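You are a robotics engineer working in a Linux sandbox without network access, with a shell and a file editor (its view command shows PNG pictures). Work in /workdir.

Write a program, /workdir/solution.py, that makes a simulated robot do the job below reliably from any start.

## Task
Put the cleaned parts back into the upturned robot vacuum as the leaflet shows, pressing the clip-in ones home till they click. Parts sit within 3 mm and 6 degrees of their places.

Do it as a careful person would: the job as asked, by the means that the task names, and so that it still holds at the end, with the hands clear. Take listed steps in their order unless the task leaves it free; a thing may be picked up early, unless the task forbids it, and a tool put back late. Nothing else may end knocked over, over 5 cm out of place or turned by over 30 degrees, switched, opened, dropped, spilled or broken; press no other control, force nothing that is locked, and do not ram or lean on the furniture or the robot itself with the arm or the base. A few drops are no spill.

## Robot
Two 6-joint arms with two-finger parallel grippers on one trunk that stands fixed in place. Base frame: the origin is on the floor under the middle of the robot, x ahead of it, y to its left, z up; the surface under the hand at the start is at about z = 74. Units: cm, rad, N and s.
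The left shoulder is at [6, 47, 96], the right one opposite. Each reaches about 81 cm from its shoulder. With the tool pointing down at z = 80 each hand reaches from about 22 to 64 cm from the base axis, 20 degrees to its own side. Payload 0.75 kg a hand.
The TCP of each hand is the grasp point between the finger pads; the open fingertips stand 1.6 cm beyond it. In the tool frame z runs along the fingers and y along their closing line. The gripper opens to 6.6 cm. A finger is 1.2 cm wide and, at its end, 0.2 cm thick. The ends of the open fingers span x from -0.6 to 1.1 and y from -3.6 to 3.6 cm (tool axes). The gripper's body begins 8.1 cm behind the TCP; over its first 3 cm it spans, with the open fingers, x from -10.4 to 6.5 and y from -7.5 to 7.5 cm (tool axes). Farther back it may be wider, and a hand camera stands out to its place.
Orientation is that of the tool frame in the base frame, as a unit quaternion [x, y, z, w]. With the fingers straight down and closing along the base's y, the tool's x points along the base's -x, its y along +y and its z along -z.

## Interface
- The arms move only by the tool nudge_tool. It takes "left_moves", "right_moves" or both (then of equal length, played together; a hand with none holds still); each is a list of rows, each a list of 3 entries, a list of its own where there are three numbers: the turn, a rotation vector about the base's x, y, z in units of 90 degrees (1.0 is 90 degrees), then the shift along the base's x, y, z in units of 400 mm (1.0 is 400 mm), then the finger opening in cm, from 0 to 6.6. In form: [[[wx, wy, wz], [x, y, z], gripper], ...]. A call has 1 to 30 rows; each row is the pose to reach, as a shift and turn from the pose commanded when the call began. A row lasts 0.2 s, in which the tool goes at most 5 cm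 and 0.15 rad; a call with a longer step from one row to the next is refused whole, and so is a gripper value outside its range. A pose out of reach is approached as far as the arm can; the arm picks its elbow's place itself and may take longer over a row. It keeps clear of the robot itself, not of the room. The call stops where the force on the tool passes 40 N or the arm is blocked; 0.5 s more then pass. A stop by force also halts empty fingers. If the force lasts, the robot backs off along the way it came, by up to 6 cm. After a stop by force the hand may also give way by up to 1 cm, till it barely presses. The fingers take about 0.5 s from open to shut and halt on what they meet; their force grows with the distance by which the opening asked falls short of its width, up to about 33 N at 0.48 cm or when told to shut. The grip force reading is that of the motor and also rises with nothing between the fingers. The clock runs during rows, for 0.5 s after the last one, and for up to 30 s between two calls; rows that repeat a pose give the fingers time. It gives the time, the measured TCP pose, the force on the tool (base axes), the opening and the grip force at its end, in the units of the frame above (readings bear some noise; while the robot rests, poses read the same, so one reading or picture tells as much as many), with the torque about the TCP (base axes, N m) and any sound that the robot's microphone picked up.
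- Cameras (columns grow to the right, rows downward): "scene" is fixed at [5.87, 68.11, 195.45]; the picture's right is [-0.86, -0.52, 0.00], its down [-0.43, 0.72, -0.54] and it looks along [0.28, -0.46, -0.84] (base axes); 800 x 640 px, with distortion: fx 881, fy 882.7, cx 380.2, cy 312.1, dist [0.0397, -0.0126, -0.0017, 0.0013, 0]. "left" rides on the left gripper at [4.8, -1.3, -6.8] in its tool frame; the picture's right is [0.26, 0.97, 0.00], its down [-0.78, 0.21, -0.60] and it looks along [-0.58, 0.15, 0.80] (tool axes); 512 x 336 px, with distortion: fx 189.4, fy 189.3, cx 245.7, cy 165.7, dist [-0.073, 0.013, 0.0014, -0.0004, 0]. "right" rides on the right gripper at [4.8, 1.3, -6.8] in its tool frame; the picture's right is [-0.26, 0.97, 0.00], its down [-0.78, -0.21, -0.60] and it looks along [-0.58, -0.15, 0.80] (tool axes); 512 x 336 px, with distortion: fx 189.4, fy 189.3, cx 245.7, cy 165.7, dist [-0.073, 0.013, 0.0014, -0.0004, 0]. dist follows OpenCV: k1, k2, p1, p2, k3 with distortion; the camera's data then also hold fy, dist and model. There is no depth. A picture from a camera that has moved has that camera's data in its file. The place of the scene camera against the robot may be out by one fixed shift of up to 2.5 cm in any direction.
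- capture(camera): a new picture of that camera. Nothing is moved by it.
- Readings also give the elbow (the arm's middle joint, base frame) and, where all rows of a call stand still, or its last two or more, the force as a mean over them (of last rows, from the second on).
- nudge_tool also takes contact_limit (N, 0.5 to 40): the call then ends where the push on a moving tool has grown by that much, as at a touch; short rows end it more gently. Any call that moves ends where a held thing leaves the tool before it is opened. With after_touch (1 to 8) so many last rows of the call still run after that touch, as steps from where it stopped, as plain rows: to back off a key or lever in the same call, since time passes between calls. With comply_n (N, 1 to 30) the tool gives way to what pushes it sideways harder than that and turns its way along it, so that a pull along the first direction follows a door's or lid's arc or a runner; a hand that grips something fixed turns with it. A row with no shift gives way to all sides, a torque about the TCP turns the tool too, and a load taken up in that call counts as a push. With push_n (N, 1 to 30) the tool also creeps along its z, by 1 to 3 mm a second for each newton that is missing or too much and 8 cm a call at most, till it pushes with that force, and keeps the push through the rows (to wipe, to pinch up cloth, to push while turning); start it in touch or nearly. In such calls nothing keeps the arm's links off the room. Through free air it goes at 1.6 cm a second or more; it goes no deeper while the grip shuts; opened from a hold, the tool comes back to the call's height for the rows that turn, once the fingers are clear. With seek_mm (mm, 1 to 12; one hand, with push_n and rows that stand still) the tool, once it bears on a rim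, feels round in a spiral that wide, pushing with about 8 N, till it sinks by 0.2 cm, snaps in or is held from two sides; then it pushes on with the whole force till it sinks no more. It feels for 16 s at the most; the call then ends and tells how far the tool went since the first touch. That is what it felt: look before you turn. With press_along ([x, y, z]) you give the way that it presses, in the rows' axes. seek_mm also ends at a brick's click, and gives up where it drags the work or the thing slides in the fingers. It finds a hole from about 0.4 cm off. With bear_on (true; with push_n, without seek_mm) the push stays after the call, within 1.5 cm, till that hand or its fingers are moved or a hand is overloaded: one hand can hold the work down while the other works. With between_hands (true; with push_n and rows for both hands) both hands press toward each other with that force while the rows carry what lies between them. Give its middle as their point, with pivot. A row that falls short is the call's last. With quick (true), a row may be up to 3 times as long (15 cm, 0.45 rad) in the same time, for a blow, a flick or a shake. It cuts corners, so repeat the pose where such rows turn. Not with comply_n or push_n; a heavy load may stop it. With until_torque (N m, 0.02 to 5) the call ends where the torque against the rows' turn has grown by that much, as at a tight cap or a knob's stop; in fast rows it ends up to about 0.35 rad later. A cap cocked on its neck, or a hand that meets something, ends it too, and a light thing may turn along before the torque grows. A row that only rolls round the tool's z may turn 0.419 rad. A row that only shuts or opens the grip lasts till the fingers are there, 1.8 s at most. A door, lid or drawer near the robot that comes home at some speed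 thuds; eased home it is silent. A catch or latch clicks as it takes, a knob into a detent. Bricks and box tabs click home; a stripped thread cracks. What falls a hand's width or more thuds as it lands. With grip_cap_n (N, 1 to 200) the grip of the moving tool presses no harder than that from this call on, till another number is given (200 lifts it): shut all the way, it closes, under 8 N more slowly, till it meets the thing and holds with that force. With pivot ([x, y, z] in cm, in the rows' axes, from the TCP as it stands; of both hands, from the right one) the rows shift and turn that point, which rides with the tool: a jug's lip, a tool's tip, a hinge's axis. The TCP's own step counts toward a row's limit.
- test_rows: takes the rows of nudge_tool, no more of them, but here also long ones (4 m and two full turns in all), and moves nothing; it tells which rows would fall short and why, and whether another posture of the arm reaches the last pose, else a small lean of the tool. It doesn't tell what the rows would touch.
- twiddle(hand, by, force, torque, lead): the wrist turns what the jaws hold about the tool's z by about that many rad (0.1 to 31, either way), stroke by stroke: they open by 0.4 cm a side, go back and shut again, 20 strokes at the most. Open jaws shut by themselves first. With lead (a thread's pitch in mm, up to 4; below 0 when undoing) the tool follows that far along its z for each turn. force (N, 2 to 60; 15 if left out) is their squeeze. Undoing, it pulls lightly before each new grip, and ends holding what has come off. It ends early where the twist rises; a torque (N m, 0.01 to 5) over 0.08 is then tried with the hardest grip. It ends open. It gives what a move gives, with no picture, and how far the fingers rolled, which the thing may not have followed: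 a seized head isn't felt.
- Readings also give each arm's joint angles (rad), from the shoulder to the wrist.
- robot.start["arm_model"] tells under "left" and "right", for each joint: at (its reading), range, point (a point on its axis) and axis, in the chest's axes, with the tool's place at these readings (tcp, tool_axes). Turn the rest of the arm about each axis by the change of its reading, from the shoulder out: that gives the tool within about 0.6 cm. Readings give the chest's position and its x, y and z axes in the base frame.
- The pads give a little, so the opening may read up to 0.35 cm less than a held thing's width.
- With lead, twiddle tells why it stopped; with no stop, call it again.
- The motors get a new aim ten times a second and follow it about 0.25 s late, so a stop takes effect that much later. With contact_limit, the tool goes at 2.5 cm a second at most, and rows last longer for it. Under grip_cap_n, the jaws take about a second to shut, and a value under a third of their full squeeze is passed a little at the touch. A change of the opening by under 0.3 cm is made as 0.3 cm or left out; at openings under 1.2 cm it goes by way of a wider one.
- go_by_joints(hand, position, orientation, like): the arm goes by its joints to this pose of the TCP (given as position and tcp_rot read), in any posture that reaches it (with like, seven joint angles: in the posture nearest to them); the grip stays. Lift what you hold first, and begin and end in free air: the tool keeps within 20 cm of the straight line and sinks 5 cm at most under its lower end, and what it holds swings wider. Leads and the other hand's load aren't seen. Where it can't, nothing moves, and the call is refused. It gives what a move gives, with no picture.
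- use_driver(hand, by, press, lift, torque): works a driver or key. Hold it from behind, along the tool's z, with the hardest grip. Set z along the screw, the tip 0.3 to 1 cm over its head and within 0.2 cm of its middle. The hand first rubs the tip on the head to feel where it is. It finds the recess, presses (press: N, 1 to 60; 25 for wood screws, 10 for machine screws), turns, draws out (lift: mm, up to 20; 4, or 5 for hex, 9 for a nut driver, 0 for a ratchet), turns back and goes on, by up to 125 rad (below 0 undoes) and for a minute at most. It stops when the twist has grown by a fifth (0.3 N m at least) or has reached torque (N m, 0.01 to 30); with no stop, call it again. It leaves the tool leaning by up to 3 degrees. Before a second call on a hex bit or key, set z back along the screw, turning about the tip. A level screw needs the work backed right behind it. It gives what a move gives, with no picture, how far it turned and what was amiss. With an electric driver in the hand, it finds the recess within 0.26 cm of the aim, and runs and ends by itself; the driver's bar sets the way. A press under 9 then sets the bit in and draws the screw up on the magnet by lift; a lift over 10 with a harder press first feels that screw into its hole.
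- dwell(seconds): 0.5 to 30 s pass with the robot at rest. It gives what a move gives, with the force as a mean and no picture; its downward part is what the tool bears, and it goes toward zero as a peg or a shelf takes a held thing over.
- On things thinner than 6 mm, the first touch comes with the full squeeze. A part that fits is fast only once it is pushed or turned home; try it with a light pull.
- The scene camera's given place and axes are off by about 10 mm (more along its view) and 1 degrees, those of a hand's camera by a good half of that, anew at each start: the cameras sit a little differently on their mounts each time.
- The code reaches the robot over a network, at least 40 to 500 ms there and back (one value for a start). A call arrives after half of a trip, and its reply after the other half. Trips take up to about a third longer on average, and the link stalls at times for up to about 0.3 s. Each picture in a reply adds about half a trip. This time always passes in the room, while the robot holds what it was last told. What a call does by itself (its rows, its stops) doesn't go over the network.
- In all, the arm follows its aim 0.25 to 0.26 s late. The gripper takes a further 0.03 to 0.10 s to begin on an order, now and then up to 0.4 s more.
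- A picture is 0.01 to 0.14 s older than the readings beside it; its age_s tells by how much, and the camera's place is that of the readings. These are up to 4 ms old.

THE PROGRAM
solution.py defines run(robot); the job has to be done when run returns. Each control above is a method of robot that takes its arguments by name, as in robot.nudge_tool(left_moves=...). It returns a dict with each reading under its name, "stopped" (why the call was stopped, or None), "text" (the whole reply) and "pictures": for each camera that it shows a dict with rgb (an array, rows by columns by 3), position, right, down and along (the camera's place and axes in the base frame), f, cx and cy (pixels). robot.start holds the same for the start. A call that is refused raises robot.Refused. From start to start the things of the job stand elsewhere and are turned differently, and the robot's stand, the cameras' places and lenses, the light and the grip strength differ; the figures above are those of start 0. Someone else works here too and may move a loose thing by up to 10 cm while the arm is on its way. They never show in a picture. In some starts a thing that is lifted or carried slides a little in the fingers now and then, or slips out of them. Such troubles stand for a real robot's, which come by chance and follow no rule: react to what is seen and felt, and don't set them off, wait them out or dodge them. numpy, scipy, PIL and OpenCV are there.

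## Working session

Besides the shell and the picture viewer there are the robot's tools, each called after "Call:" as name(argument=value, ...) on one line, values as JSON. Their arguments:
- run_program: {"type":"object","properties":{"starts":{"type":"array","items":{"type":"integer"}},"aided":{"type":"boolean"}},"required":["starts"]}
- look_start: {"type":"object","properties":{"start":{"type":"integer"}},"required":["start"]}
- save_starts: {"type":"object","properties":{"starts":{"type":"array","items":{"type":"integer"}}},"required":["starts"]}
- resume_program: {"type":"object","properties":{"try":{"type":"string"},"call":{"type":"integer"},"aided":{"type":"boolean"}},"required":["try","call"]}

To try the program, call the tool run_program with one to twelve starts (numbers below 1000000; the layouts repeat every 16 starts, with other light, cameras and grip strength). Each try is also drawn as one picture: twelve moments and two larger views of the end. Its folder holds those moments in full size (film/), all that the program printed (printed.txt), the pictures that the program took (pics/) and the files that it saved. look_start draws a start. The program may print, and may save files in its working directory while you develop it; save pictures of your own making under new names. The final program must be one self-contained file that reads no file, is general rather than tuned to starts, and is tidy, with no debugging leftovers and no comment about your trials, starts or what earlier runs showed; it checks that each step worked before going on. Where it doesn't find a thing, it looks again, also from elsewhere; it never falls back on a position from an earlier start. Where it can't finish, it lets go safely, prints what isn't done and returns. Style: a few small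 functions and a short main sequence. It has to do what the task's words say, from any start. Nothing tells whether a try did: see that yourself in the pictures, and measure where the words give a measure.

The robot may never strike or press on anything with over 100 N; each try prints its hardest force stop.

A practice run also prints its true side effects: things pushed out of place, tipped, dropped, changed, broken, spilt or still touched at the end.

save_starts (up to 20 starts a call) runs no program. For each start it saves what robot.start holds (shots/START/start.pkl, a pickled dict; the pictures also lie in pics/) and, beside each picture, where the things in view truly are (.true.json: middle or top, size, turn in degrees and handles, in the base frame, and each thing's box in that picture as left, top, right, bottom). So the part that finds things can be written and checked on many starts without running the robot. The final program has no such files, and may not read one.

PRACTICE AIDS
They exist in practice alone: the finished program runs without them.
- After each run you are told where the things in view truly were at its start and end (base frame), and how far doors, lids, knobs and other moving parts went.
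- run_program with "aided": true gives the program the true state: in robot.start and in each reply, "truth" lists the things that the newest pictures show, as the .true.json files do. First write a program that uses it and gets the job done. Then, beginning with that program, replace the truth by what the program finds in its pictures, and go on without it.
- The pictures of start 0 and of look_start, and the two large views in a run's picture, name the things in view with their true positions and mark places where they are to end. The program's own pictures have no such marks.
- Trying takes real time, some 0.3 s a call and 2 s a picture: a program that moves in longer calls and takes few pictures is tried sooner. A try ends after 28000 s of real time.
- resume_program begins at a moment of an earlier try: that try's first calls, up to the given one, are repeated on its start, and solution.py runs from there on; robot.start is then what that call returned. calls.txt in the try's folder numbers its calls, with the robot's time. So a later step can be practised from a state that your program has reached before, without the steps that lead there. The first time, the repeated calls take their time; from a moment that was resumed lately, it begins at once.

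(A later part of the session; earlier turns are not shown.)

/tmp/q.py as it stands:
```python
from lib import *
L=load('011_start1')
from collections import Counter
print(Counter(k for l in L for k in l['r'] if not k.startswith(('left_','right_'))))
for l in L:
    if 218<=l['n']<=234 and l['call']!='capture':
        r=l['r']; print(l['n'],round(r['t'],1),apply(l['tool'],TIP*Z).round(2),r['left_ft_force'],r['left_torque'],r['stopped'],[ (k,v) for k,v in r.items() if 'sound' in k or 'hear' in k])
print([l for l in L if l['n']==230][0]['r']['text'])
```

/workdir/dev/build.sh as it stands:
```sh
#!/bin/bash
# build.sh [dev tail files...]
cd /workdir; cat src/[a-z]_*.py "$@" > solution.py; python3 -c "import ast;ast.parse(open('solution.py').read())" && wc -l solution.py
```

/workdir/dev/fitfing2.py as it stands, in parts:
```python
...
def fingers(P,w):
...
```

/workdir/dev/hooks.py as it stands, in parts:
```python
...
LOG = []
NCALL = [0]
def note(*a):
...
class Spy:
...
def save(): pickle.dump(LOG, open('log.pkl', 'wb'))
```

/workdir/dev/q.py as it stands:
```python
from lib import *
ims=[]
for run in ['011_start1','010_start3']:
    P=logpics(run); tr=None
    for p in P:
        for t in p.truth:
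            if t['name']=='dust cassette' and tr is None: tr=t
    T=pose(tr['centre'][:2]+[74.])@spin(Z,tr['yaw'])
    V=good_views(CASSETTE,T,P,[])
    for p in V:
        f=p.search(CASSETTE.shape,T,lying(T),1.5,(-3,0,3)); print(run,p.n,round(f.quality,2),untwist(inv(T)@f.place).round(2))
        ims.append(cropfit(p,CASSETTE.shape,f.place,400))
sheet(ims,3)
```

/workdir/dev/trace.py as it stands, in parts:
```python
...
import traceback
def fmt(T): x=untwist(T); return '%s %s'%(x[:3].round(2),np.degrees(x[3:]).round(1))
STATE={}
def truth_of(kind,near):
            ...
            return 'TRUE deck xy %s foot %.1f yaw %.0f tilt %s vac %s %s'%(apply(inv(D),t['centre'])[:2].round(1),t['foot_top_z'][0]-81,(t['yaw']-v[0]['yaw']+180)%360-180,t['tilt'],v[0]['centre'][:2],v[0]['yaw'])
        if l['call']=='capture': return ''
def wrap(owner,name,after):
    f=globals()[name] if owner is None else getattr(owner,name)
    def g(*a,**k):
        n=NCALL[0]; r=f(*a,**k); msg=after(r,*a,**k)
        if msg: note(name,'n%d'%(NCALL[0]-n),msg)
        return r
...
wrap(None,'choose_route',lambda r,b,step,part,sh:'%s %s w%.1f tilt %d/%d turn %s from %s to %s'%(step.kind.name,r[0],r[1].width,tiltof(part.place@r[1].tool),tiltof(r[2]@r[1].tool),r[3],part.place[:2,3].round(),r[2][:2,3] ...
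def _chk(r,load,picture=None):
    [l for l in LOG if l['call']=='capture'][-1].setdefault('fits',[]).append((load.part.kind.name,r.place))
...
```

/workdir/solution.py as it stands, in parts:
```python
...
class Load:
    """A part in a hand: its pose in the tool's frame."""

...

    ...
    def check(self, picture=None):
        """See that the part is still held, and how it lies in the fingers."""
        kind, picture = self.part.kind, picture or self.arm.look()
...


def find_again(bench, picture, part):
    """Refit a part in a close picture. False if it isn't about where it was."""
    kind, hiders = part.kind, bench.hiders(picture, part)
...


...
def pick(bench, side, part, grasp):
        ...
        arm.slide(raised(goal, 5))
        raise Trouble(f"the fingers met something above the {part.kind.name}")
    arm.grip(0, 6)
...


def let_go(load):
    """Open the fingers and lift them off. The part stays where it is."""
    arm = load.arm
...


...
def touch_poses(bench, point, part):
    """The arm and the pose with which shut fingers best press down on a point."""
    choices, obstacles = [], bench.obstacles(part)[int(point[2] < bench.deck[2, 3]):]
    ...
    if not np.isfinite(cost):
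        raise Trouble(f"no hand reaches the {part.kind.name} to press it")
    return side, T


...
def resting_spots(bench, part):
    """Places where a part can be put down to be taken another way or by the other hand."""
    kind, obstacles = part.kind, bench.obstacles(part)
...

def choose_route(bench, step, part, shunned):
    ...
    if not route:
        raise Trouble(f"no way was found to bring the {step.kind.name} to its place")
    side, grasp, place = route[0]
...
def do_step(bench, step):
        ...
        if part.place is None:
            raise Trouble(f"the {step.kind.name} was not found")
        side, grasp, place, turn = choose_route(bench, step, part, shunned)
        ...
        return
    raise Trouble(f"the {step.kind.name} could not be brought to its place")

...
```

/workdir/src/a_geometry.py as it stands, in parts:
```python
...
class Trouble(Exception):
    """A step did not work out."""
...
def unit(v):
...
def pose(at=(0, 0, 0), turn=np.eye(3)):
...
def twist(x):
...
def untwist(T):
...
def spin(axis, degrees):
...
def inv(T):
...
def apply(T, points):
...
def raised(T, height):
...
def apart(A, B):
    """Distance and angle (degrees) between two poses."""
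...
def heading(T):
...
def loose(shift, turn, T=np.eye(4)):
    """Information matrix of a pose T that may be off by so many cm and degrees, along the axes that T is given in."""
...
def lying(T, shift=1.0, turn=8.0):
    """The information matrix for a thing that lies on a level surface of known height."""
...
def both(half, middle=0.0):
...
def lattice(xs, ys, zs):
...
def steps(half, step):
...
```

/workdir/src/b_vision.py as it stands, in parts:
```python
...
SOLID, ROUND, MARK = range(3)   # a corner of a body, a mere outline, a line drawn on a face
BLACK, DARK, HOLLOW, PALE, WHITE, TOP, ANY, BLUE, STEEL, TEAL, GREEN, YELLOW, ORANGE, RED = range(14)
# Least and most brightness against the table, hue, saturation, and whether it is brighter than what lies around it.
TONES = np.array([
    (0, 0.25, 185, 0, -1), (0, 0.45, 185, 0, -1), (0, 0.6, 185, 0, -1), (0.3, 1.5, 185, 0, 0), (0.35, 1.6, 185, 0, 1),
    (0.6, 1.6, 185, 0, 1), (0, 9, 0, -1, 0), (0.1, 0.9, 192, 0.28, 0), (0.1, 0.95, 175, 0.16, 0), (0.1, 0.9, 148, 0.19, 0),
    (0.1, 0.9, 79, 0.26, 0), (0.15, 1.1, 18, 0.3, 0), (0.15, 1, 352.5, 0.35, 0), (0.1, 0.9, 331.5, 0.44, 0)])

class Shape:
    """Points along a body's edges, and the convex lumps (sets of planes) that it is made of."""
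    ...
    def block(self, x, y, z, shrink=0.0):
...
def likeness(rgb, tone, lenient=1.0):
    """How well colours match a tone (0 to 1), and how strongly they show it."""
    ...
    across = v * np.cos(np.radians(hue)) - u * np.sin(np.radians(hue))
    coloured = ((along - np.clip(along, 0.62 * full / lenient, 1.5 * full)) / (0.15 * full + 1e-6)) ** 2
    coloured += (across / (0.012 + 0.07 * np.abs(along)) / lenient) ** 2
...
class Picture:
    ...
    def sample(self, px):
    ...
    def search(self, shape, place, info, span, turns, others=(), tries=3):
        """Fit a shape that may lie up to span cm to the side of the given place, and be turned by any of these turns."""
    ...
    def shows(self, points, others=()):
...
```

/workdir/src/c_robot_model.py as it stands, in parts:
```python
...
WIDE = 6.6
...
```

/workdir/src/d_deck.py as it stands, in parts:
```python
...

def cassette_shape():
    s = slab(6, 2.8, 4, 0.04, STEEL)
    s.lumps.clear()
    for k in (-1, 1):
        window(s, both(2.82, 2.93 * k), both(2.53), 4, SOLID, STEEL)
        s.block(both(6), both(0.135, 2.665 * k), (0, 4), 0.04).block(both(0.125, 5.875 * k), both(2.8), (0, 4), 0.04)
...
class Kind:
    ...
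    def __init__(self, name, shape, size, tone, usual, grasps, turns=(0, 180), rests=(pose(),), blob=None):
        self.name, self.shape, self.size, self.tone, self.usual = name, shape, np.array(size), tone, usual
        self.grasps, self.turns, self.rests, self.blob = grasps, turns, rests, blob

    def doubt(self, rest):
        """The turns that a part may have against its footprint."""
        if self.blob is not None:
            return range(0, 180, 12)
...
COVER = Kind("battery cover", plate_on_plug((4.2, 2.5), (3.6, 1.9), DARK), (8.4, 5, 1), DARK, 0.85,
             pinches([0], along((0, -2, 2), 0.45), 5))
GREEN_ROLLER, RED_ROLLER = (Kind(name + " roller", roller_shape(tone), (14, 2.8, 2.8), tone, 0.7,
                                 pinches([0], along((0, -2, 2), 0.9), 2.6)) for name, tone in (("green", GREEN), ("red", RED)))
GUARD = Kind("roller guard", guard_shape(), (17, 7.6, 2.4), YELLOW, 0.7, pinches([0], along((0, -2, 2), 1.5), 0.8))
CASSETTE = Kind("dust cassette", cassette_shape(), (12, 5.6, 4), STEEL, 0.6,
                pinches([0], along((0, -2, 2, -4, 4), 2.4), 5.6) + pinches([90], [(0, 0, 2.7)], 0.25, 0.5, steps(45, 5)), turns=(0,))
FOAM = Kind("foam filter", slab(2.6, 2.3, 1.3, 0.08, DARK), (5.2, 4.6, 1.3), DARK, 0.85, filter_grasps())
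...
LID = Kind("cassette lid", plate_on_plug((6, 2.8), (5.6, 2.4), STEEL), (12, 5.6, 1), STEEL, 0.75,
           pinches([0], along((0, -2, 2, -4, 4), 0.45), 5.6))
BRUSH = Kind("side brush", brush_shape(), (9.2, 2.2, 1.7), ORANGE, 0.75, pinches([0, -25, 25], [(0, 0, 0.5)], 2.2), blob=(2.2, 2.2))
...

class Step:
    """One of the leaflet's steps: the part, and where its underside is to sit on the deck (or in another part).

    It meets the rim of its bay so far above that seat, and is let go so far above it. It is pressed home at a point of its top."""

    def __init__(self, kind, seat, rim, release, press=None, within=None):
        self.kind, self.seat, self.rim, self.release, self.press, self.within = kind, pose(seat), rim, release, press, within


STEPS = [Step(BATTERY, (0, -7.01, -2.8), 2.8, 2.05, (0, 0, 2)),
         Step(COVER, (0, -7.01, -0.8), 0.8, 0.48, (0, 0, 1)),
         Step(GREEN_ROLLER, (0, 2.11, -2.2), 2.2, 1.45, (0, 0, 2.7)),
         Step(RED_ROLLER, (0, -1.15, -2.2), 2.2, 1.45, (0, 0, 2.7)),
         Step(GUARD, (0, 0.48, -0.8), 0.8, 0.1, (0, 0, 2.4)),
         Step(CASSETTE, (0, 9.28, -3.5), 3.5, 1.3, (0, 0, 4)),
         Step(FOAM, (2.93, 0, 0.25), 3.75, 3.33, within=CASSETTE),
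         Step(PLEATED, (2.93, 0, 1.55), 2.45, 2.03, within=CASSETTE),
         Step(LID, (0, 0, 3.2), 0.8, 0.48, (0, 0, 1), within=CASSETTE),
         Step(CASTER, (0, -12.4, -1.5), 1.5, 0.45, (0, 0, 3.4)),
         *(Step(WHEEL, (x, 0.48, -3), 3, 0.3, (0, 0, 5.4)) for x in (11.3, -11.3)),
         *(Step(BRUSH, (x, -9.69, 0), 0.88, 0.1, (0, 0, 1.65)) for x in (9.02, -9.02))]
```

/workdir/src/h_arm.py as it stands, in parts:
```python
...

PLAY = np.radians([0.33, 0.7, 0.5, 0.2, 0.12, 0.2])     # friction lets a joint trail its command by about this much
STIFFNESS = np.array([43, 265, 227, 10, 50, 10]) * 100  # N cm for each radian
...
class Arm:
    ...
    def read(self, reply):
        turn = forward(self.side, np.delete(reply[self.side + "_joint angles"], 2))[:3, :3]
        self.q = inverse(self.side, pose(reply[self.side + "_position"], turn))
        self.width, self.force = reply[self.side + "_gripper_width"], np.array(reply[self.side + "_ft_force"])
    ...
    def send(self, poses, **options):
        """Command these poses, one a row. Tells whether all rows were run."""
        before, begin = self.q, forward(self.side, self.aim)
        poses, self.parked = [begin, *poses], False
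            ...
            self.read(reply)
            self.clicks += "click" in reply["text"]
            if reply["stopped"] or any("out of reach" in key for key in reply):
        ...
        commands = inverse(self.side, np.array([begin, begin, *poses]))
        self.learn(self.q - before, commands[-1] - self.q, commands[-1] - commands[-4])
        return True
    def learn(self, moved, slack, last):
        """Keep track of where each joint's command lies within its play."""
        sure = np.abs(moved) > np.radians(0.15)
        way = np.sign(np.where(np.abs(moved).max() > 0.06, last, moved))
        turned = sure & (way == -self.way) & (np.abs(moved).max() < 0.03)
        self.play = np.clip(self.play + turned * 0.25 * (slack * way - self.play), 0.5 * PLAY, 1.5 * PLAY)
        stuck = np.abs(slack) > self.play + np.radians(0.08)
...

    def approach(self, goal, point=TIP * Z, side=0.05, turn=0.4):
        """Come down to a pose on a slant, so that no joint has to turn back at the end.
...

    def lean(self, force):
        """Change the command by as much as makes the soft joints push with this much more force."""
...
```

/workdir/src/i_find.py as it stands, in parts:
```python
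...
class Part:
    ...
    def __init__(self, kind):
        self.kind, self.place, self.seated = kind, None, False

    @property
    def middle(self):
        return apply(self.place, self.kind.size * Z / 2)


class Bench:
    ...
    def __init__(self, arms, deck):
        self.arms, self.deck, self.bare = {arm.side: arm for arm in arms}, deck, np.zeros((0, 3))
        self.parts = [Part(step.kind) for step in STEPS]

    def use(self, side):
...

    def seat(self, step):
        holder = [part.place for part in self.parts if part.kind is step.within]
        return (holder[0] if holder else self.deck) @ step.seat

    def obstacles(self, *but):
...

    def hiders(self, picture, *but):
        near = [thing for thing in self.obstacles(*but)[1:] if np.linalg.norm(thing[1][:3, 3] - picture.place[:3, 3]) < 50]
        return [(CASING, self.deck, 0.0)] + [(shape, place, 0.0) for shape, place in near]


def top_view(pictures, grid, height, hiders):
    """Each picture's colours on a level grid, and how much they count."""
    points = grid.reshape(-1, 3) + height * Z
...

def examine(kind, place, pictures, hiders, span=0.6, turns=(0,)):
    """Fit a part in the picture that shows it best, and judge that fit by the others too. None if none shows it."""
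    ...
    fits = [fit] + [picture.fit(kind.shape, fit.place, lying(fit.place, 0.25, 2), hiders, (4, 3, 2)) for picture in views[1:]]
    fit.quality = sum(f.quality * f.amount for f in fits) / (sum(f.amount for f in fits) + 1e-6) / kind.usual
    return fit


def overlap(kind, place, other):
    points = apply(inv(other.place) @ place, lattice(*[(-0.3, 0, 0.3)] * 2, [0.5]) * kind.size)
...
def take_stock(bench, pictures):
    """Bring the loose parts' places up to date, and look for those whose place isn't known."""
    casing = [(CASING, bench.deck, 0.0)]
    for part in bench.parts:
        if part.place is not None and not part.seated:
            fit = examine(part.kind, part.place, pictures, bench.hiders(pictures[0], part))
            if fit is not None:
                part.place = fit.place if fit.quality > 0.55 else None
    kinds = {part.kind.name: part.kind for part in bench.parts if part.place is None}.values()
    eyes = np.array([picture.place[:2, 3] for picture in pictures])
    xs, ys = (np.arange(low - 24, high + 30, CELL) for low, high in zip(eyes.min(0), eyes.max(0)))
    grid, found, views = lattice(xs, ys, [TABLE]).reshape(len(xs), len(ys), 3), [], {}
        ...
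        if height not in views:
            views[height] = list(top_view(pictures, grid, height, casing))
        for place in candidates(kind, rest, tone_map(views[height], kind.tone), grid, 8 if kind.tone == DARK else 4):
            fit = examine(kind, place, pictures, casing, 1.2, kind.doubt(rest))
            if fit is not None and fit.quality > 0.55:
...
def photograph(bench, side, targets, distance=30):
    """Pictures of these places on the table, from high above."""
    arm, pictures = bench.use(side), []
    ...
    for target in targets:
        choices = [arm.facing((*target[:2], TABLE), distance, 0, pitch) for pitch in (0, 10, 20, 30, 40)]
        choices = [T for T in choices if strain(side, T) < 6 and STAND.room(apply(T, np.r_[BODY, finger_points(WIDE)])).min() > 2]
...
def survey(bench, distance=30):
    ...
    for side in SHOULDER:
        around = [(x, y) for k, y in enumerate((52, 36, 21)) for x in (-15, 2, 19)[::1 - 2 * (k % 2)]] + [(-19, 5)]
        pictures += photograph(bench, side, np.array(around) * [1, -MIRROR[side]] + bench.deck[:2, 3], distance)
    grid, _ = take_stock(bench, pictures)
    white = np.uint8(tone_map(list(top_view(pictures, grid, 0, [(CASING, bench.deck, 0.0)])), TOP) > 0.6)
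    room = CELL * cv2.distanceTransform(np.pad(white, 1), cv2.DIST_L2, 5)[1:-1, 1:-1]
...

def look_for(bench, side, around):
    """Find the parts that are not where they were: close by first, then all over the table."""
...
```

View /workdir/pics/a.png

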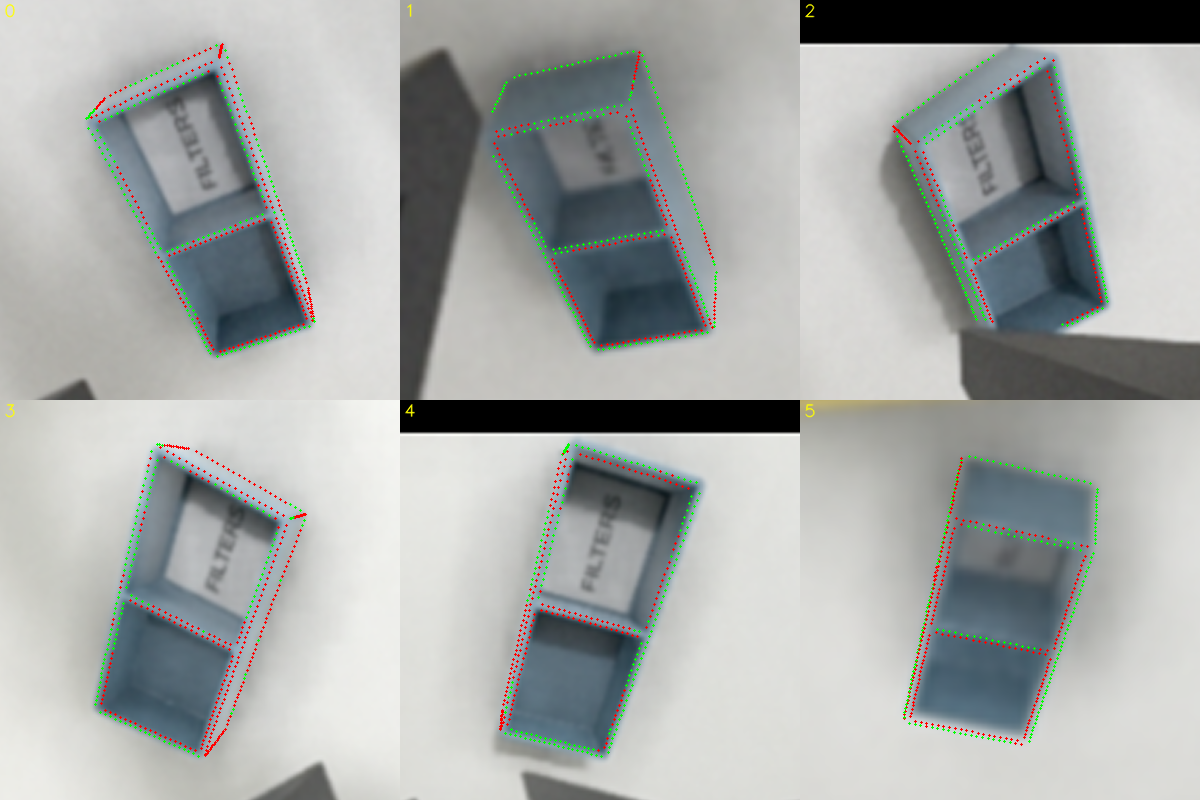

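```bash
cd /workdir; python3 - <<'E'
import re
def sub(f,a,b,cnt=1):
    s=open(f).read(); assert a in s,(f,a); open(f,'w').write(s.replace(a,b,cnt))
# ---- vision
f='src/b_vision.py'
sub(f,"BLUE, STEEL, TEAL, GREEN, YELLOW, ORANGE, RED = range(14)","BLUE, STEEL, SLATE, TEAL, GREEN, YELLOW, ORANGE, RED = range(15)")
sub(f,"""(0.1, 0.95, 175, 0.16, 0), (0.1, 0.9, 148, 0.19, 0),
    (0.1, 0.9, 79, 0.26, 0), (0.15""","""(0.1, 0.95, 175, 0.16, 0), (0.1, 1.1, 175, 0.1, 0),
    (0.1, 0.9, 148, 0.19, 0), (0.1, 0.9, 79, 0.26, 0), (0.15""")
sub(f,"0.62 * full / lenient, 1.5 * full))","0.62 * full / lenient, 1.5 * full * max(1, lenient - 0.3)))")
# ---- arm
f='src/h_arm.py'
s=open(f).read()
a=s.index("    def approach("); b=s.index("    def lean(")
s=s[:a]+'''    def steer(self, move, point):
        """Move a point of the tool a little by a plain shift, which the arm makes finely. Tells how far it sank."""
        before = apply(self.tool, point)
        self.shift(self.command_for(move, point, np.array([0.04, 0.04, 0.13])))
        return (before - apply(self.tool, point))[2]

    def approach(self, goal, points, within):
        """Bring these points of the tool's frame down to their places on a slant, so that no joint has to turn back.

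        Commanded turns are coarse, so it may take a few goes till they are all within so far of their places."""
        slant, middle = Z + 0.3 * unit(np.cross(Z, goal[:3, 3] - SHOULDER[self.side])), np.mean(points, axis=0)

        def errors():
            return apply(goal, points) - apply(self.tool, points)

        for slack in within * np.array([1, 1.1, 1.3, 1.5, 1.8, np.inf]):
            self.follow([inverse(self.side, pose(k * slant) @ goal) for k in (2.6, 2.0, 1.4)], 1.0)
            askew = errors() - errors().mean(0)
            if np.abs(askew[:, :2]).max() > 0.8 * slack or np.abs(askew[:, 2]).max() > 2.5 * slack:
                continue
            for _ in range(12):
                off = errors().mean(0)
                if off[2] > 0.1 or (off[2] > -0.12 and np.abs(errors()[:, :2]).max() < slack):
                    break
                height = -off[2] - np.clip(-0.6 * off[2], 0.06, 0.35)
                self.steer(off + max(height, 0) * slant + min(height, 0) * Z, middle)
            if np.abs(errors()[:, :2]).max() < slack:
                return

    def lower(self, goal, point=TIP * Z):
        """Lower a point of the tool to its place, or until something bears it. Tells how far above the place it is."""
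        wound, free = 0.0, self.force[2]
        for _ in range(30):
            off = apply(goal, point) - apply(self.tool, point)
            if off[2] > -0.06 or wound > 1.5 or (wound > 0.3 and self.force[2] > free + 3.5):
                break
            step = np.clip(-0.7 * off[2], 0.12, 0.35)
            sunk = self.steer(np.r_[np.clip(off[:2], -0.12, 0.12) * (wound < 0.25), -step], point)
            wound = max(0.0, wound + step - sunk - 0.03)
            free += 0.4 * (self.force[2] - free) * (sunk > 0.6 * step)
        above = (apply(self.tool, point) - apply(goal, point))[2]
        if wound > 0.3:
            self.shift(min(wound, 0.6) * Z)
        return above

'''+s[b:]
s=s.replace('''        turn = forward(self.side, np.delete(reply[self.side + "_joint angles"], 2))[:3, :3]
        self.q = inverse(self.side, pose(reply[self.side + "_position"], turn))''','''        self.counts = np.delete(reply[self.side + "_joint angles"], 2)
        self.q = inverse(self.side, pose(reply[self.side + "_position"], forward(self.side, self.counts)[:3, :3]))''')
s=s.replace("before, begin = self.q, forward(self.side, self.aim)","before, start, begin = self.counts, self.q, forward(self.side, self.aim)")
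s=s.replace('''            self.clicks += "click" in reply["text"]''','''            self.clicks += any(sound in str(reply.get("heard")) for sound in ("snap", "click"))''')
s=s.replace("self.learn(self.q - before, commands[-1] - self.q, commands[-1] - commands[-4])","self.learn(self.counts - before, commands[-1] - start - (self.counts - before), commands[-1] - commands[-4])")
s=s.replace("sure = np.abs(moved) > np.radians(0.15)","sure = np.abs(moved) > np.radians(0.13)")
s=s.replace("        self.play = np.clip(self.play + turned * 0.25 * (slack * way - self.play), 0.5 * PLAY, 1.5 * PLAY)","        self.play = np.clip(self.play + turned * 0.15 * (slack * way - self.play), 0.6 * PLAY, 1.5 * PLAY)")
s=s.replace("PLAY = np.radians([0.33, 0.7, 0.5, 0.2, 0.12, 0.2]) ","PLAY = np.radians([0.3, 0.6, 0.52, 0.15, 0.14, 0.2])")
open(f,'w').write(s)
# ---- parts
f='src/d_deck.py'
s=open(f).read()
s=s.replace('''def cassette_shape():
    s = slab(6, 2.8, 4, 0.04, STEEL)''','''def cassette_shape():
    s = slab(6, 2.8, 4, 0.04, SLATE)''').replace("both(2.53), 4, SOLID, STEEL)","both(2.53), 4, SOLID, SLATE)")
s=s.replace('''        self.grasps, self.turns, self.rests, self.blob = grasps, turns, rests, blob
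''','''        self.grasps, self.turns, self.rests, self.blob = grasps, turns, rests, blob
        self.corners = lattice(*[both(half) for half in (self.size[:2] if blob is None else np.array(blob)) / 2], (0, size[2]))
        for grasp in grasps:    # the camera ought to see the near end of a part in the hand
            grasp.cost += np.clip(1.5 * (apply(inv(grasp.tool), self.corners)[:, 0].max() - 4.3), 0, 4)
''')
s=s.replace("pinches([0], along((0, -2, 2), 0.45), 5))","pinches([0], along((0, -1, 1, -2.5, 2.5), 0.5), 5))")
s=s.replace("pinches([0], along((0, -2, 2), 0.9), 2.6))","pinches([0], along((0, -3.4, 3.4, -5, 5), 0.9), 2.6))")
s=s.replace("pinches([0], along((0, -2, 2), 1.5), 0.8))","pinches([0], along((0, -4.7, 4.7), 1.5), 0.8))")
s=s.replace("along((0, -2, 2, -4, 4), 2.4)","along((0, -2.4, 2.4, -4, 4), 2.4)").replace("along((0, -2, 2, -4, 4), 0.45)","along((0, -2.4, 2.4, -4, 4), 0.5)")
a=s.index("\n\nclass Step:")
s=s[:a]+'''
class Step:
    """One of the leaflet's steps: the part, and where its underside is to sit on the deck (or in another part).

    It meets the rim of its bay so far above that seat, and is let go so far above it. Walls hide what lies in the bay."""

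    def __init__(self, kind, seat, rim, release, bay=None, clips=True, within=None):
        self.kind, self.seat, self.rim, self.release, self.clips, self.within = kind, pose(seat), rim, release, clips, within
        self.walls = Shape()
        for k in (-1, 1) if bay else ():
            self.walls.block(both(5, k * (bay[0] + 5)), both(15), (-3, rim - 0.03))
            self.walls.block(both(15), both(5, k * (bay[1] + 5)), (-3, rim - 0.03))


STEPS = [Step(BATTERY, (0, -7.01, -2.8), 2.8, 2.0, (3.71, 2.01)),
         Step(COVER, (0, -7.01, -0.6), 0.6, 0.25, (3.71, 2.01)),
         Step(GREEN_ROLLER, (0, 2.11, -2.2), 2.2, 1.45, (7.11, 1.49)),
         Step(RED_ROLLER, (0, -1.15, -2.2), 2.2, 1.45, (7.11, 1.49)),
         Step(GUARD, (0, 0.48, -0.8), 0.8, 0.2, (8.37, 1.21)),
         Step(CASSETTE, (0, 9.28, -3.5), 3.5, 1.3, (6.11, 2.91)),
         Step(FOAM, (2.93, 0, 0.25), 3.75, 3.33, within=CASSETTE),
         Step(PLEATED, (2.93, 0, 1.55), 2.45, 2.03, within=CASSETTE),
         Step(LID, (0, 0, 3.3), 0.7, 0.35, within=CASSETTE),
         Step(CASTER, (0, -12.4, -1.5), 1.5, 0.45, (1.66, 1.66)),
         *(Step(WHEEL, (x, 0.48, -3), 3, 0.3, (1.71, 4.01)) for x in (11.3, -11.3)),
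         *(Step(BRUSH, (x, -9.69, 0), 0.88, 0.25) for x in (9.02, -9.02))]
'''
open(f,'w').write(s)
# ---- find
f='src/i_find.py'
s=open(f).read()
s=s.replace('''        self.kind, self.place, self.seated = kind, None, False

    @property
    def middle(self):
        return apply(self.place, self.kind.size * Z / 2)
''','''        self.kind, self.place, self.last_seen, self.seated = kind, None, None, False

    def lose(self):
        self.last_seen, self.place = self.place[:3, 3], None
''')
s=s.replace('''        self.parts = [Part(step.kind) for step in STEPS]
''','''        self.parts, self.load = [Part(step.kind) for step in STEPS], None
''')
s=s.replace('''    def seat(self, step):
        holder = [part.place for part in self.parts if part.kind is step.within]
        return (holder[0] if holder else self.deck) @ step.seat
''','''    def holder(self, step):
        return next((part for part in self.parts if part.kind is step.within), None)

    def seat(self, step, like=None):
        """Where a step's part is to sit; of the two ways round, the one that is more like the given pose."""
        seat = (self.holder(step).place if step.within else self.deck) @ step.seat
        return seat if like is None or like[:3, 0] @ seat[:3, 0] > 0 or len(step.kind.turns) == 1 else seat @ spin(Z, 180)
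''')
s=s.replace('''    def hiders(self, picture, *but):
        near = [thing for thing in self.obstacles(*but)[1:] if np.linalg.norm(thing[1][:3, 3] - picture.place[:3, 3]) < 50]
        return [(CASING, self.deck, 0.0)] + [(shape, place, 0.0) for shape, place in near]
''','''    def hiders(self, picture, *but):
        return [(shape, T, 0.0) for shape, T in self.obstacles(*but)[1:] if np.linalg.norm(T[:3, 3] - picture.place[:3, 3]) < 50]

    @property
    def casing(self):
        return [(CASING, self.deck, 0.0)]
''')
s=s.replace('''    fit.quality = sum(f.quality * f.amount for f in fits) / (sum(f.amount for f in fits) + 1e-6) / kind.usual
    return fit
''','''    fit.quality = sum(f.quality * f.amount for f in fits) / (sum(f.amount for f in fits) + 1e-6) / kind.usual
    if kind is CASSETTE and blueness(fit.place, views) > blueness(fit.place @ spin(Z, 180), views):
        fit.place = fit.place @ spin(Z, 180)
    return fit
''')
s=s.replace('''def examine(''','''def blueness(place, pictures):
    """How blue the floor of one half of the cassette looks. That of the half for the filters bears a white label."""
    points, shades = apply(place, lattice(steps(2, 0.5) + 2.93, steps(1.5, 0.5), [0.3])), [0.5]
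    for picture in pictures:
        seen, px = picture.shows(points, [(CASSETTE.shape, place, 0.0)])
        shades += list(likeness(picture.sample(px[None])[0], TONES[STEEL], 1.3)[0][seen])
    return np.mean(shades)


def examine(''')
s=s.replace('''    casing = [(CASING, bench.deck, 0.0)]
    for part in bench.parts:
        if part.place is not None and not part.seated:
            fit = examine(part.kind, part.place, pictures, bench.hiders(pictures[0], part))
            if fit is not None:
                part.place = fit.place if fit.quality > 0.55 else None
''','''    for part in bench.parts:
        if part.place is not None and part.place[2, 3] < TABLE + 2.5:
            fit = examine(part.kind, part.place, pictures, bench.casing + bench.hiders(pictures[0], part))
            if fit is not None and fit.quality > 0.55:
                part.place = fit.place
            elif fit is not None:
                part.lose()
''')
s=s.replace("grid, height, casing))","grid, height, bench.casing))").replace("pictures, casing, 1.2","pictures, bench.casing, 1.2").replace("grid, 0, [(CASING, bench.deck, 0.0)])","grid, 0, bench.casing)")
s=s.replace('''    """Pictures of these places on the table, from high above."""''','''    """Pictures of these points, from above."""''')
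s=s.replace("arm.facing((*target[:2], TABLE), distance, 0, pitch) for pitch in (0, 10, 20, 30, 40)]","arm.facing(target, distance, 0, pitch) for pitch in (5, 15, 25, 35, 45)]")
s=s.replace('''        around = [(x, y) for k, y in enumerate((52, 36, 21)) for x in (-15, 2, 19)[::1 - 2 * (k % 2)]] + [(-19, 5)]
        pictures += photograph(bench, side, np.array(around) * [1, -MIRROR[side]] + bench.deck[:2, 3], distance)''','''        around = [(x, y) for k, y in enumerate((52, 36, 21)) for x in (-15, 2, 19)[::1 - 2 * (k % 2)]] + [(-19, 5)]
        pictures += photograph(bench, side, [bench.deck[:3, 3] + (x, -MIRROR[side] * y, -DECK_HEIGHT) for x, y in around], distance)''')
a=s.index("def look_for(")
s=s[:a]+'''def nearer_side(point):
    return "left" if point[1] > 0 else "right"


def look_for(bench, part):
    """Find a part that is not where it was: close by first, then all over the table."""
    pictures = []
    for more in ([(0, 0, 0)], [(6, 8, 0), (6, -8, 0), (-7, 0, 0)]) if part.last_seen is not None else ():
        pictures += photograph(bench, nearer_side(part.last_seen), np.array(more) + (*part.last_seen[:2], TABLE), 26)
        if pictures:
            take_stock(bench, pictures)
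        if part.place is not None:
            return
    survey(bench, 27)
'''
open(f,'w').write(s)
E
cat > src/j_handle.py <<'E'


# ---------------------------------------------------------------- handling a part

class Load:
    """A part in a hand: its pose in the tool's frame."""

    def __init__(self, arm, part, grasp):
        self.arm, self.part, self.grasp, self.held = arm, part, grasp, inv(arm.tool) @ part.place
        part.lose()

    @property
    def place(self):
        return self.arm.tool @ self.held

    @property
    def points(self):
        return apply(self.held, lattice(*[(-0.5, 0.5)] * 2, (0, 1)) * self.part.kind.size)

    @property
    def gripped(self):
        return self.arm.width > max(0.5 * self.grasp.width, self.grasp.width - 1.2) - 0.1

    def tool_for(self, place):
        return place @ inv(self.held)

    def check(self, picture=None, hiders=()):
        """See that the part is still held, and how it lies in the fingers."""
        if not self.gripped:
            raise Trouble(f"the {self.part.kind.name} is not in the fingers")
        kind, picture = self.part.kind, picture or self.arm.look()
        play, fits = loose((0.3, 0.15, 0.3), (2, 5, 2), self.held), []
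        for sag, tip in [(z, a) for z in (0, 0.6) for a in (0, -0.15, 0.15, -0.35, 0.35)]:
            starts = [self.arm.tool @ twist(np.r_[x, 0, sag, 0, tip, 0]) @ self.held for x in (0, -0.7, 0.7)]
            fits += [picture.fit(kind.shape, start, play, hiders, (12, 7, 4, 2, 2)) for start in starts]
            fit = max(fits, key=lambda fit: fit.quality + 0.015 * (fit is fits[0]))
            if fit.quality > 0.85 * kind.usual:
                break
        if fit.quality > 0.45 * kind.usual:
            self.held = inv(self.arm.tool) @ fit.place
        return fit


def find_again(bench, picture, part):
    """Refit a part in a close picture. False if it isn't about where it was."""
    kind, hiders = part.kind, bench.casing + bench.hiders(picture, part)
    on_table = part.place[2, 3] < TABLE + 2.5
    info = lying(part.place) if on_table else loose(0.3, 3)
    fit = picture.search(kind.shape, part.place, info, 0.9, range(0, 180, 10) if kind is CASTER and on_table else (-5, 0, 5), hiders)
    if fit.quality > 0.55 * kind.usual:
        part.place = fit.place
    return fit.quality > 0.55 * kind.usual


def find_deck_again(bench, picture, step):
    """Refit the vacuum, which may slide on the table, and the cassette if the step is about that."""
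    held = [(bench.load.part.kind.shape, bench.load.place, 0.1)] if bench.load else []
    hiders, level = bench.hiders(picture) + held, pose((*bench.deck[:2, 3], TABLE + DECK_HEIGHT)) @ spin(Z, heading(bench.deck))
    fit = picture.fit(DECK, level, loose((0.2, 0.2, 0.1), (0.3, 0.3, 0.5)), hiders, (8, 5, 3, 2))
    if fit.quality < 0.6:
        other = picture.search(DECK, level, lying(level), 3, steps(9, 3), hiders)
        fit = other if other.quality > fit.quality + 0.08 else fit
    if fit.quality > 0.45 and fit.amount > 30:
        for part in bench.parts:
            if part.seated:
                part.place = fit.place @ inv(bench.deck) @ part.place
        bench.deck = fit.place
    if step.within:
        holder = bench.holder(step)
        info = loose((0.05, 0.05, 0.05), (0.2, 0.2, 0.4))
        holder.place = picture.fit(holder.kind.shape, holder.place, info, bench.casing + bench.hiders(picture, holder) + held, (4, 3, 2)).place
    return fit


def pick(bench, side, part, grasp):
    """Take a part into the hand. False if it no longer lies as the grasp was planned for."""
    arm, planned = bench.use(side), part.place
    arm.opening = WIDE
    arm.travel(raised(planned @ grasp.tool, 3.5 + part.kind.size[2] / 2))
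    if not find_again(bench, arm.look(), part):
        part.lose()
        return False
    if apart(planned, part.place)[0] > 1.2 or apart(planned, part.place)[1] > 8:
        return False
    goal, arm.opening = part.place @ grasp.tool, grasp.opening
    tips = finger_points(grasp.opening)[:8]
    over = apply(part.place, part.kind.corners)[:, 2].max() - apply(goal, tips)[:, 2].min()
    arm.approach(raised(goal, np.clip(over, 0, 2.5) + 0.3), tips, 0.22)
    if arm.lower(goal) > 0.3:
        raise Trouble(f"the fingers met something above the {part.kind.name}")
    arm.grip(0, 6)
    bench.load = Load(arm, part, grasp)
    arm.slide(raised(arm.tool, 3))
    bench.load.check()
    return True


def let_go(bench):
    """Open the fingers and lift them off. The part stays where it is."""
    load, arm, bench.load = bench.load, bench.load.arm, None
    load.part.place = load.place
    arm.grip(load.grasp.release, 4)
    arm.slide(raised(arm.tool, 2), 1.0)
    arm.opening = WIDE
    arm.slide(raised(arm.tool, 2.5))


def put_down(bench, place):
    load, arm = bench.load, bench.load.arm
    arm.travel(raised(load.tool_for(place), 3), load.points)
    load.check()
    arm.approach(raised(load.tool_for(place), 0.5), load.points, 0.3)
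    arm.lower(raised(load.tool_for(place), -0.2), load.held[:3, 3])
    let_go(bench)
    load.part.place = place


def insert(bench, step, turn):
    """Lower the part into its bay and let go. If it lands on the rim, lift it, look and aim anew."""
    load, arm, underside = bench.load, bench.load.arm, step.kind.corners[::2]

    def tool_at(height, aside=np.zeros(3)):
        return load.tool_for(pose(height * Z + aside) @ bench.seat(step) @ spin(Z, turn))

    def look():
        picture = arm.look()
        load.check(picture, [(step.walls, bench.seat(step), 0.0)] + bench.hiders(picture))
        find_deck_again(bench, picture, step)

    arm.travel(tool_at(step.rim + 2.5), load.points)
    look()
    arm.slide(tool_at(step.rim + 0.8), 1.0)
    for attempt in range(10):
        look()
        aside = 0.02 * min(attempt, 5) * NOISE[attempt] * [1, 1, 0]
        arm.approach(tool_at(step.rim + 0.3, aside), apply(load.held, underside), 0.075)
        tips = apply(inv(load.held), finger_points(arm.width)[:8])[:, 2].min()
        release = max(step.release, min(step.rim + 0.1 - tips, step.rim - 0.25))
        arm.lower(tool_at(release, aside), load.held[:3, 3])
        look()
        if apply(inv(bench.seat(step)) @ load.place, underside)[:, 2].max() < (release + step.rim) / 2 + 0.04:
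            return let_go(bench)
        arm.slide(tool_at(step.rim + 0.9), 1.0)
    raise Trouble(f"the {step.kind.name} does not go into its place")


def touch_poses(bench, point, part):
    """The arm and the pose with which shut fingers best press down on a point."""
    choices, obstacles = [], bench.obstacles(part)[int(point[2] < bench.deck[2, 3]):]
    tip = lattice((-0.16, 0.82), (-0.19, 0.19), [TIP])
    for side in SHOULDER:
        way = point - SHOULDER[side]
        for pitch, turn in [(pitch, turn) for pitch in np.arange(0, 50, 3) for turn in (0, 90, -90)]:
            T = spin(Z, np.degrees(np.arctan2(way[1], way[0]))) @ spin(Y, -pitch) @ DOWN @ spin(Z, turn)
            corners = apply(T, tip)
            T = pose(point - corners[corners[:, 2] < corners[:, 2].min() + 0.1].mean(0)) @ T
            cost = strain(side, T) + (pitch / 25) ** 2 + 0.5 * bench.arms[side].parked
            choices.append((cost + crowding(raised(T, 0.3)[None], [0], obstacles)[0], side, T))
    cost, side, T = min(choices, key=lambda choice: choice[0])
    if not np.isfinite(cost):
        raise Trouble(f"no hand reaches the {part.kind.name} to press it")
    return side, T


def press(bench, part):
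    """Press on the top of a part with shut fingers, harder and harder, till a click is heard."""
    point = apply(part.place, part.kind.size * Z)
    side, goal = touch_poses(bench, point, part)
    arm, tip = bench.use(side), apply(inv(goal), point)
    arm.opening, clicks, force = 0, arm.clicks, 0
    arm.travel(raised(goal, 3.5))
    arm.approach(raised(goal, 0.5), [tip], 0.12)
    arm.lower(raised(goal, -0.8), tip)
    while arm.clicks == clicks and force < 48 and np.linalg.norm(arm.force) < 34:
        force = force + 3.5 if arm.lean(-3.5 * Z) else 0
    arm.lean(force * Z)
    arm.slide(raised(goal, 2.5), 1.0)
    return arm.clicks > clicks
E
cat > src/k_main.py <<'E'


# ---------------------------------------------------------------- the job

def resting_spots(bench, part):
    """Places where a part can be put down to be taken another way or by the other hand."""
    kind, obstacles = part.kind, bench.obstacles(part)
    room = np.hypot(*kind.size[:2]) / 2 + 1
    spots = bench.bare[bench.bare[:, 3] > room, :3]
    spots = spots[clearance(spots[:, None] + 9 * Z, []) > 0]
    spots = spots[np.min([shape.room(apply(inv(place), spots + 0.6 * Z)) for shape, place in obstacles], axis=0) > room + 0.5]
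    places = [pose(spot) @ spin(Z, turn) @ rest for spot in spots for turn in range(0, 360, 30) for rest in kind.rests]
    if kind is WHEEL:
        places += [bench.deck @ pose((x, -6.4, 0)) @ spin(Z, turn) for x in (-8.3, 8.3) for turn in (90, 270)]
    return places


def choose_route(bench, step, part, shunned):
    """The hand and grasp for the next move, where it takes the part, and its turn if that is into the bay."""
    goals = [raised(bench.seat(step) @ spin(Z, turn), step.release) for turn in step.kind.turns]
    obstacles = bench.obstacles(part)
    route = plan_route(step.kind, part.place, goals, [], obstacles, shunned)
    route = route or plan_route(step.kind, part.place, goals, resting_spots(bench, part), obstacles, shunned)
    if not route:
        raise Trouble(f"no way was found to bring the {step.kind.name} to its place")
    side, grasp, place = route[0]
    return side, grasp, place, next((turn for turn, goal in zip(step.kind.turns, goals) if goal is place), None)


def lies_in_bay(bench, step, part, side):
    """Look how a part lies that was let go at its bay: level in it, on its rim or with one side down."""
    kind = step.kind
    picture, = photograph(bench, side, [apply(bench.seat(step), step.rim * Z)], 17)
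    find_deck_again(bench, picture, step)
    seat = bench.seat(step, part.place)
    starts = [seat, raised(seat, step.rim / 2), raised(seat, step.rim), part.place]
    for way, share in [(way, share) for way in (X, -X, Y, -Y) for share in (0.5, 1)]:
        half = np.abs(way) @ kind.corners[-1]
        tilt = min(np.degrees(np.arctan(share * step.rim / half / 2)), 25)
        starts.append(seat @ pose(0.4 * way + (step.rim - half * np.sin(np.radians(tilt))) * Z) @ spin(np.cross(way, Z), tilt))
    hiders = [(step.walls, seat, 0.0)] + bench.hiders(picture, part)
    fits = [picture.fit(kind.shape, start, loose(0.25, 2.5), hiders, (8, 5, 3, 2)) for start in starts]
    fit = max(fits, key=lambda fit: (fit.quality + 0.02 * (fit is fits[0]) - 0.4 * kind.usual) * fit.amount)
    part.place = fit.place
    if fit.quality < 0.5 * kind.usual:
        part.lose()
        return False
    return np.abs(apply(inv(seat) @ fit.place, kind.corners)[:, 2] - kind.corners[:, 2]).max() < 0.6


def free_hands(bench):
    """After trouble: put down what is still held, and get both hands clear."""
    load = bench.load
    if load and load.gripped:
        load.arm.slide(raised(load.arm.tool, 3))
        put_down(bench, load.origin)
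    elif load:
        load.part.last_seen, bench.load = load.place[:3, 3], None
    for arm in bench.arms.values():
        if not arm.parked:
            arm.slide(raised(arm.tool, 3))


def do_step(bench, step):
    part, shunned = next(part for part in bench.parts if part.kind is step.kind and not part.seated), []
    for _ in range(8):
        if part.place is not None and part.place[2, 3] < TABLE + 2.5:
            take_stock(bench, photograph(bench, nearer_side(part.place[:3, 3]), [part.place[:3, 3]], 22))
        for lost in [other for other in bench.parts if other.place is None]:
            look_for(bench, lost)
        if part.place is None:
            raise Trouble(f"the {step.kind.name} was not found")
        side, grasp, place, turn = choose_route(bench, step, part, shunned)
        clicks = bench.arms[side].clicks
        if not pick(bench, side, part, grasp):
            continue
        if turn is None:
            put_down(bench, place)
            continue
        insert(bench, step, turn)
        if lies_in_bay(bench, step, part, side):
            if step.clips and bench.arms[side].clicks == clicks:
                press(bench, part)
                lies_in_bay(bench, step, part, next(arm.side for arm in bench.arms.values() if not arm.parked))
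            part.seated = True
            return
    raise Trouble(f"the {step.kind.name} could not be brought to its place")
E
python3 - <<'E'
f='/workdir/dev/trace.py'
s=open(f).read()
a=s.index("def _chk(")
s=s[:a]+'''def lastcap(): return [l for l in LOG if l['call']=='capture'][-1]
def _chk(r,load,picture=None,hiders=()):
    lastcap().setdefault('fits',[]).append((load.part.kind.name,r.place))
    return 'q%.2f w%.2f held %s'%(r.quality/load.part.kind.usual,load.arm.width,fmt(load.held@load.grasp.tool))
wrap(Load,'check',_chk)
def _dk(r,b,p,step):
    lastcap().setdefault('fits',[]).append(('deck',r.place)); old=STATE.get('deck',b.deck); STATE['deck']=b.deck
    rel=''
    if b.load:
        rel='| rel '+fmt(inv(b.seat(step))@b.load.place@(spin(Z,180) if (inv(b.seat(step))@b.load.place)[0,0]<0 else np.eye(4)))+' '+truth_of(step.kind,b.load.place[:3,3]).split(' vac')[0]
    return 'q%.2f a%.0f d %s %s'%(r.quality,r.amount,untwist(inv(old)@b.deck)[:3].round(2),rel)
wrap(None,'find_deck_again',_dk)
def _fa(r,b,p,part):
    lastcap().setdefault('fits',[]).append((part.kind.name,part.place)); return None if r else 'NOT FOUND'
wrap(None,'find_again',_fa)
wrap(Arm,'lower',lambda r,a,goal,point=TIP*Z:'above %.2f off %s rot %s F %s'%(r,(apply(a.tool,point)-apply(goal,point))[:2],np.degrees(untwist(a.tool@inv(goal))[3:]).round(1),a.force))
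wrap(Arm,'approach',lambda r,a,goal,pts,w:'%s rot %s'%((apply(a.tool,pts)-apply(goal,pts)).mean(0),np.degrees(untwist(a.tool@inv(goal))[3:]).round(1)))
wrap(Arm,'lean',lambda r,a,f:'%s tip %s F %s'%(f[2],apply(a.tool,TIP*Z),a.force))
def _in(r,b,step,part,side):
    if part.place is None: return 'LOST '+truth_of(step.kind,part.last_seen)
    lastcap().setdefault('fits',[]).append((part.kind.name,part.place)); return '%s %s %s'%(r,fmt(inv(b.seat(step,part.place))@part.place),truth_of(step.kind,part.place[:3,3]))
wrap(None,'lies_in_bay',_in)
wrap(None,'press',lambda r,*a:'clicked' if r else 'NO CLICK')
wrap(None,'take_stock',lambda r,b,P:[p.kind.name for p in b.parts if p.place is None] and 'missing %s'%[p.kind.name for p in b.parts if p.place is None])
_send2=Arm.send
def send2(self,poses,**o):
    n=len(LOG); ok=_send2(self,poses,**o); r=LOG[-1]['r']
    if not ok: note('STOP',r['stopped'],[(k,v) for k,v in r.items() if 'reach' in k])
    for l in LOG[n:]:
        if 'heard' in l['r']: note('HEARD',l['r']['heard'],'F',self.force)
    return ok
Arm.send=send2
'''
s=s.replace("def fmt(T): x=untwist(T); return '%s %s'%(x[:3].round(2),np.degrees(x[3:]).round(1))","def fmt(T): x=untwist(T); return ('%s %s'%(x[:3].round(2).tolist(),np.degrees(x[3:]).round(1).tolist())).replace(',','')")
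s=s.replace("        if l['call']=='capture': return ''","        if l['call']=='capture': return ''\n    return ''")
s=s.replace("        if msg: note(name,'n%d'%(NCALL[0]-n),msg)","        if msg: note(name,'n%d'%(NCALL[0]-n),' '.join(msg.split()))")
open(f,'w').write(s)
E
cat > dev/exp5.py <<'E'
def run(robot):
    robot=Spy(robot); arms=[Arm(robot,s) for s in('left','right')]
    try:
        bench=Bench(arms,calibrate(arms)); note('deck',bench.deck[:3,3],heading(bench.deck)); pickle.dump((bench.deck,NCALL[0]),open('deck.pkl','wb'))
        survey(bench)
        for step in STEPS:
            do_step(bench,step)
        for arm in arms: arm.park()
    except Exception: traceback.print_exc(file=__import__('sys').stdout)
    finally: save(); note('END cpu',time.process_time())
E
dev/build.sh dev/hooks.py dev/trace.py dev/exp5.py; cd dev; python3 q.py; cat feas.py
```

```text
1575 solution.py
011_start1 92 0.4 [-0.11 -0.07 -0.03  0.   -0.   -0.01]
011_start1 90 0.49 [-0.26  0.07 -0.1  -0.    0.   -0.02]
011_start1 82 0.6 [-0.34 -0.17 -0.14 -0.02 -0.   -0.  ]
010_start3 92 0.34 [-0.45  0.2  -0.25 -0.   -0.    0.01]
010_start3 82 0.38 [-0.42 -0.01 -0.95 -0.02 -0.01  0.01]
010_start3 9 0.51 [ 0.35  0.62 -0.3   0.   -0.01  0.01]
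from layouts import *
KN={'battery pack':BATTERY,'battery cover':COVER,'roller guard':GUARD,'dust cassette':CASSETTE,'foam filter':FOAM,'pleated filter':PLEATED,'cassette lid':LID,'side brush':BRUSH,'swivel caster':CASTER,'drive wheel unit':WHEEL}
def world(s):
    T=truth(s); v=T[0]; deck=pose(v['centre'][:2]+[81.])@spin(Z,v['yaw']); parts=[]; n=0
    for t in T:
        if t['name']=='leaflet': leaf=pose(t['centre'][:2]+[74.])@spin(Z,-90)
        elif t['name']!='robot vacuum':
            k=KN.get(t['name'])
            if k is None: k=(GREEN_ROLLER,RED_ROLLER)[n]; n+=1
            parts.append((k,pose(t['centre'][:2]+[74.])@spin(Z,t['yaw'])@(ON_SIDE if t['tilt']>45 else pose())))
    return deck,leaf,parts
def tilt(T): 
    return int(round(np.degrees(np.arccos(-T[2,2]))*(1 if T[2,0]>0 else -1)))
def why(kind,start,goals,obs):
    o=''
    for nm,pl in(('pick',[start]),('goal',goals)):
        best=(-9,-9)
        for P in pl:
            c=reach_costs(kind,[P])[0]; G=[(kind.grasps*2)[i] for i in np.flatnonzero(np.isfinite(c))]
            if not G: continue
            tools=P@np.array([g.tool for g in G]); fingers, body = ((points @ np.swapaxes(tools[:, :3, :3], 1, 2) + tools[:, None, :3, 3]) for points in (finger_points([g.opening if nm=='pick' else g.release for g in G]), BODY))
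            n,f=clearance(fingers,obs),clearance(body,obs); i=np.minimum(n-0.03,f-0.5).argmax()
            if min(n[i]-0.03,f[i]-0.5)>min(best[0]-0.03,best[1]-0.5): best=(n[i],f[i])
        o+='%s %.1f %.1f '%(nm,*best)
    return o
if __name__=='__main__':
  shift=float(sys.argv[1])
  for s in map(int,sys.argv[2:]) if sys.argv[2:] else range(16):
    deck,leaf,parts=world(s); done=[]; out=[]; t0=time.time()
    if shift and deck[0,3]>44: deck=pose(unit(np.array([6-deck[0,3]-9,-47-deck[1,3],0]))*shift)@deck
    cand=lattice(steps(18,4)+deck[0,3],steps(44,4)+deck[1,3],[74])
    for kind,at in STEPS:
        i=[j for j,p in enumerate(parts) if p[0] is kind][0]; _,start=parts.pop(i)
        obs=[(HULL,deck),(LEAFLET,leaf)]+[(k.shape,T) for k,T in parts+done]
        goals=[deck@pose(at)@spin(Z,a) for a in kind.turns]
        lift={BATTERY:1.95,GREEN_ROLLER:1.4,RED_ROLLER:1.4,COVER:0.5,CASSETTE:1.2,FOAM:3.3,PLEATED:2.0,CASTER:0.45,LID:0.2}.get(kind,0)
        goals=[pose(lift*Z)@g for g in goals]
        r=plan_route(kind,start,goals,[],obs)
        if not r:
            free=[c for c in cand if min(sh.room(apply(inv(T),c[None]+0.5*Z)).min() for sh,T in obs)>max(kind.size)/2+1.5]
            spots=[pose(c)@spin(Z,a)@rest for c in free[::2] for a in range(0,360,30) for rest in kind.rests]
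            if kind in(WHEEL,BRUSH): spots+=[deck@pose((k*8.3,-6.4,0))@spin(Z,a) for k in(-1,1) for a in((90,270) if kind is WHEEL else (0,180))]
            r=plan_route(kind,start,goals,spots,obs)
        if not r: out.append('%s:FAIL(%s)'%(kind.name.split()[0][:4]+kind.name.split()[1][:1],'pick' if not np.isfinite(reach_costs(kind,[start])).any() else 'goal' if not np.isfinite(reach_costs(kind,goals)).any() else 'hit-'+why(kind,start,goals,obs)))
        else:
            txt=[];cur=start
            for side,g,to in r: txt.append('%s%d/%d'%(side[0].upper(),tilt(cur@g.tool),tilt(to@g.tool))); cur=to
            if len(r)>1 or max(abs(int(x)) for t in txt for x in t[1:].split('/'))>=30: out.append(kind.name.split()[0][:4]+kind.name.split()[1][:1]+':'+'>'.join(txt))
        done.append((kind,deck@pose(at)))
    print(s,deck[:2,3].round(0),' '.join(out),'%.0fs'%(time.time()-t0),flush=True)
```

```bash
cd /workdir; sed -i 's/both(2.53), 4, SOLID, SLATE)/both(2.53), 4, SOLID, ANY)/' src/d_deck.py; (cd dev; python3 q.py); dev/build.sh dev/hooks.py dev/trace.py dev/exp5.py
```

```text
011_start1 92 0.57 [-0.1  -0.09  0.03  0.01 -0.   -0.01]
011_start1 90 0.64 [-0.24  0.05 -0.01 -0.   -0.   -0.02]
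011_start1 82 0.67 [-0.33 -0.15 -0.05 -0.02 -0.   -0.  ]
010_start3 92 0.53 [-0.45  0.19 -0.22 -0.   -0.    0.  ]
010_start3 82 0.53 [-0.42  0.04 -0.91 -0.02 -0.   -0.  ]
010_start3 9 0.66 [ 0.41  0.56 -0.31 -0.02 -0.02  0.02]
1575 solution.py
```

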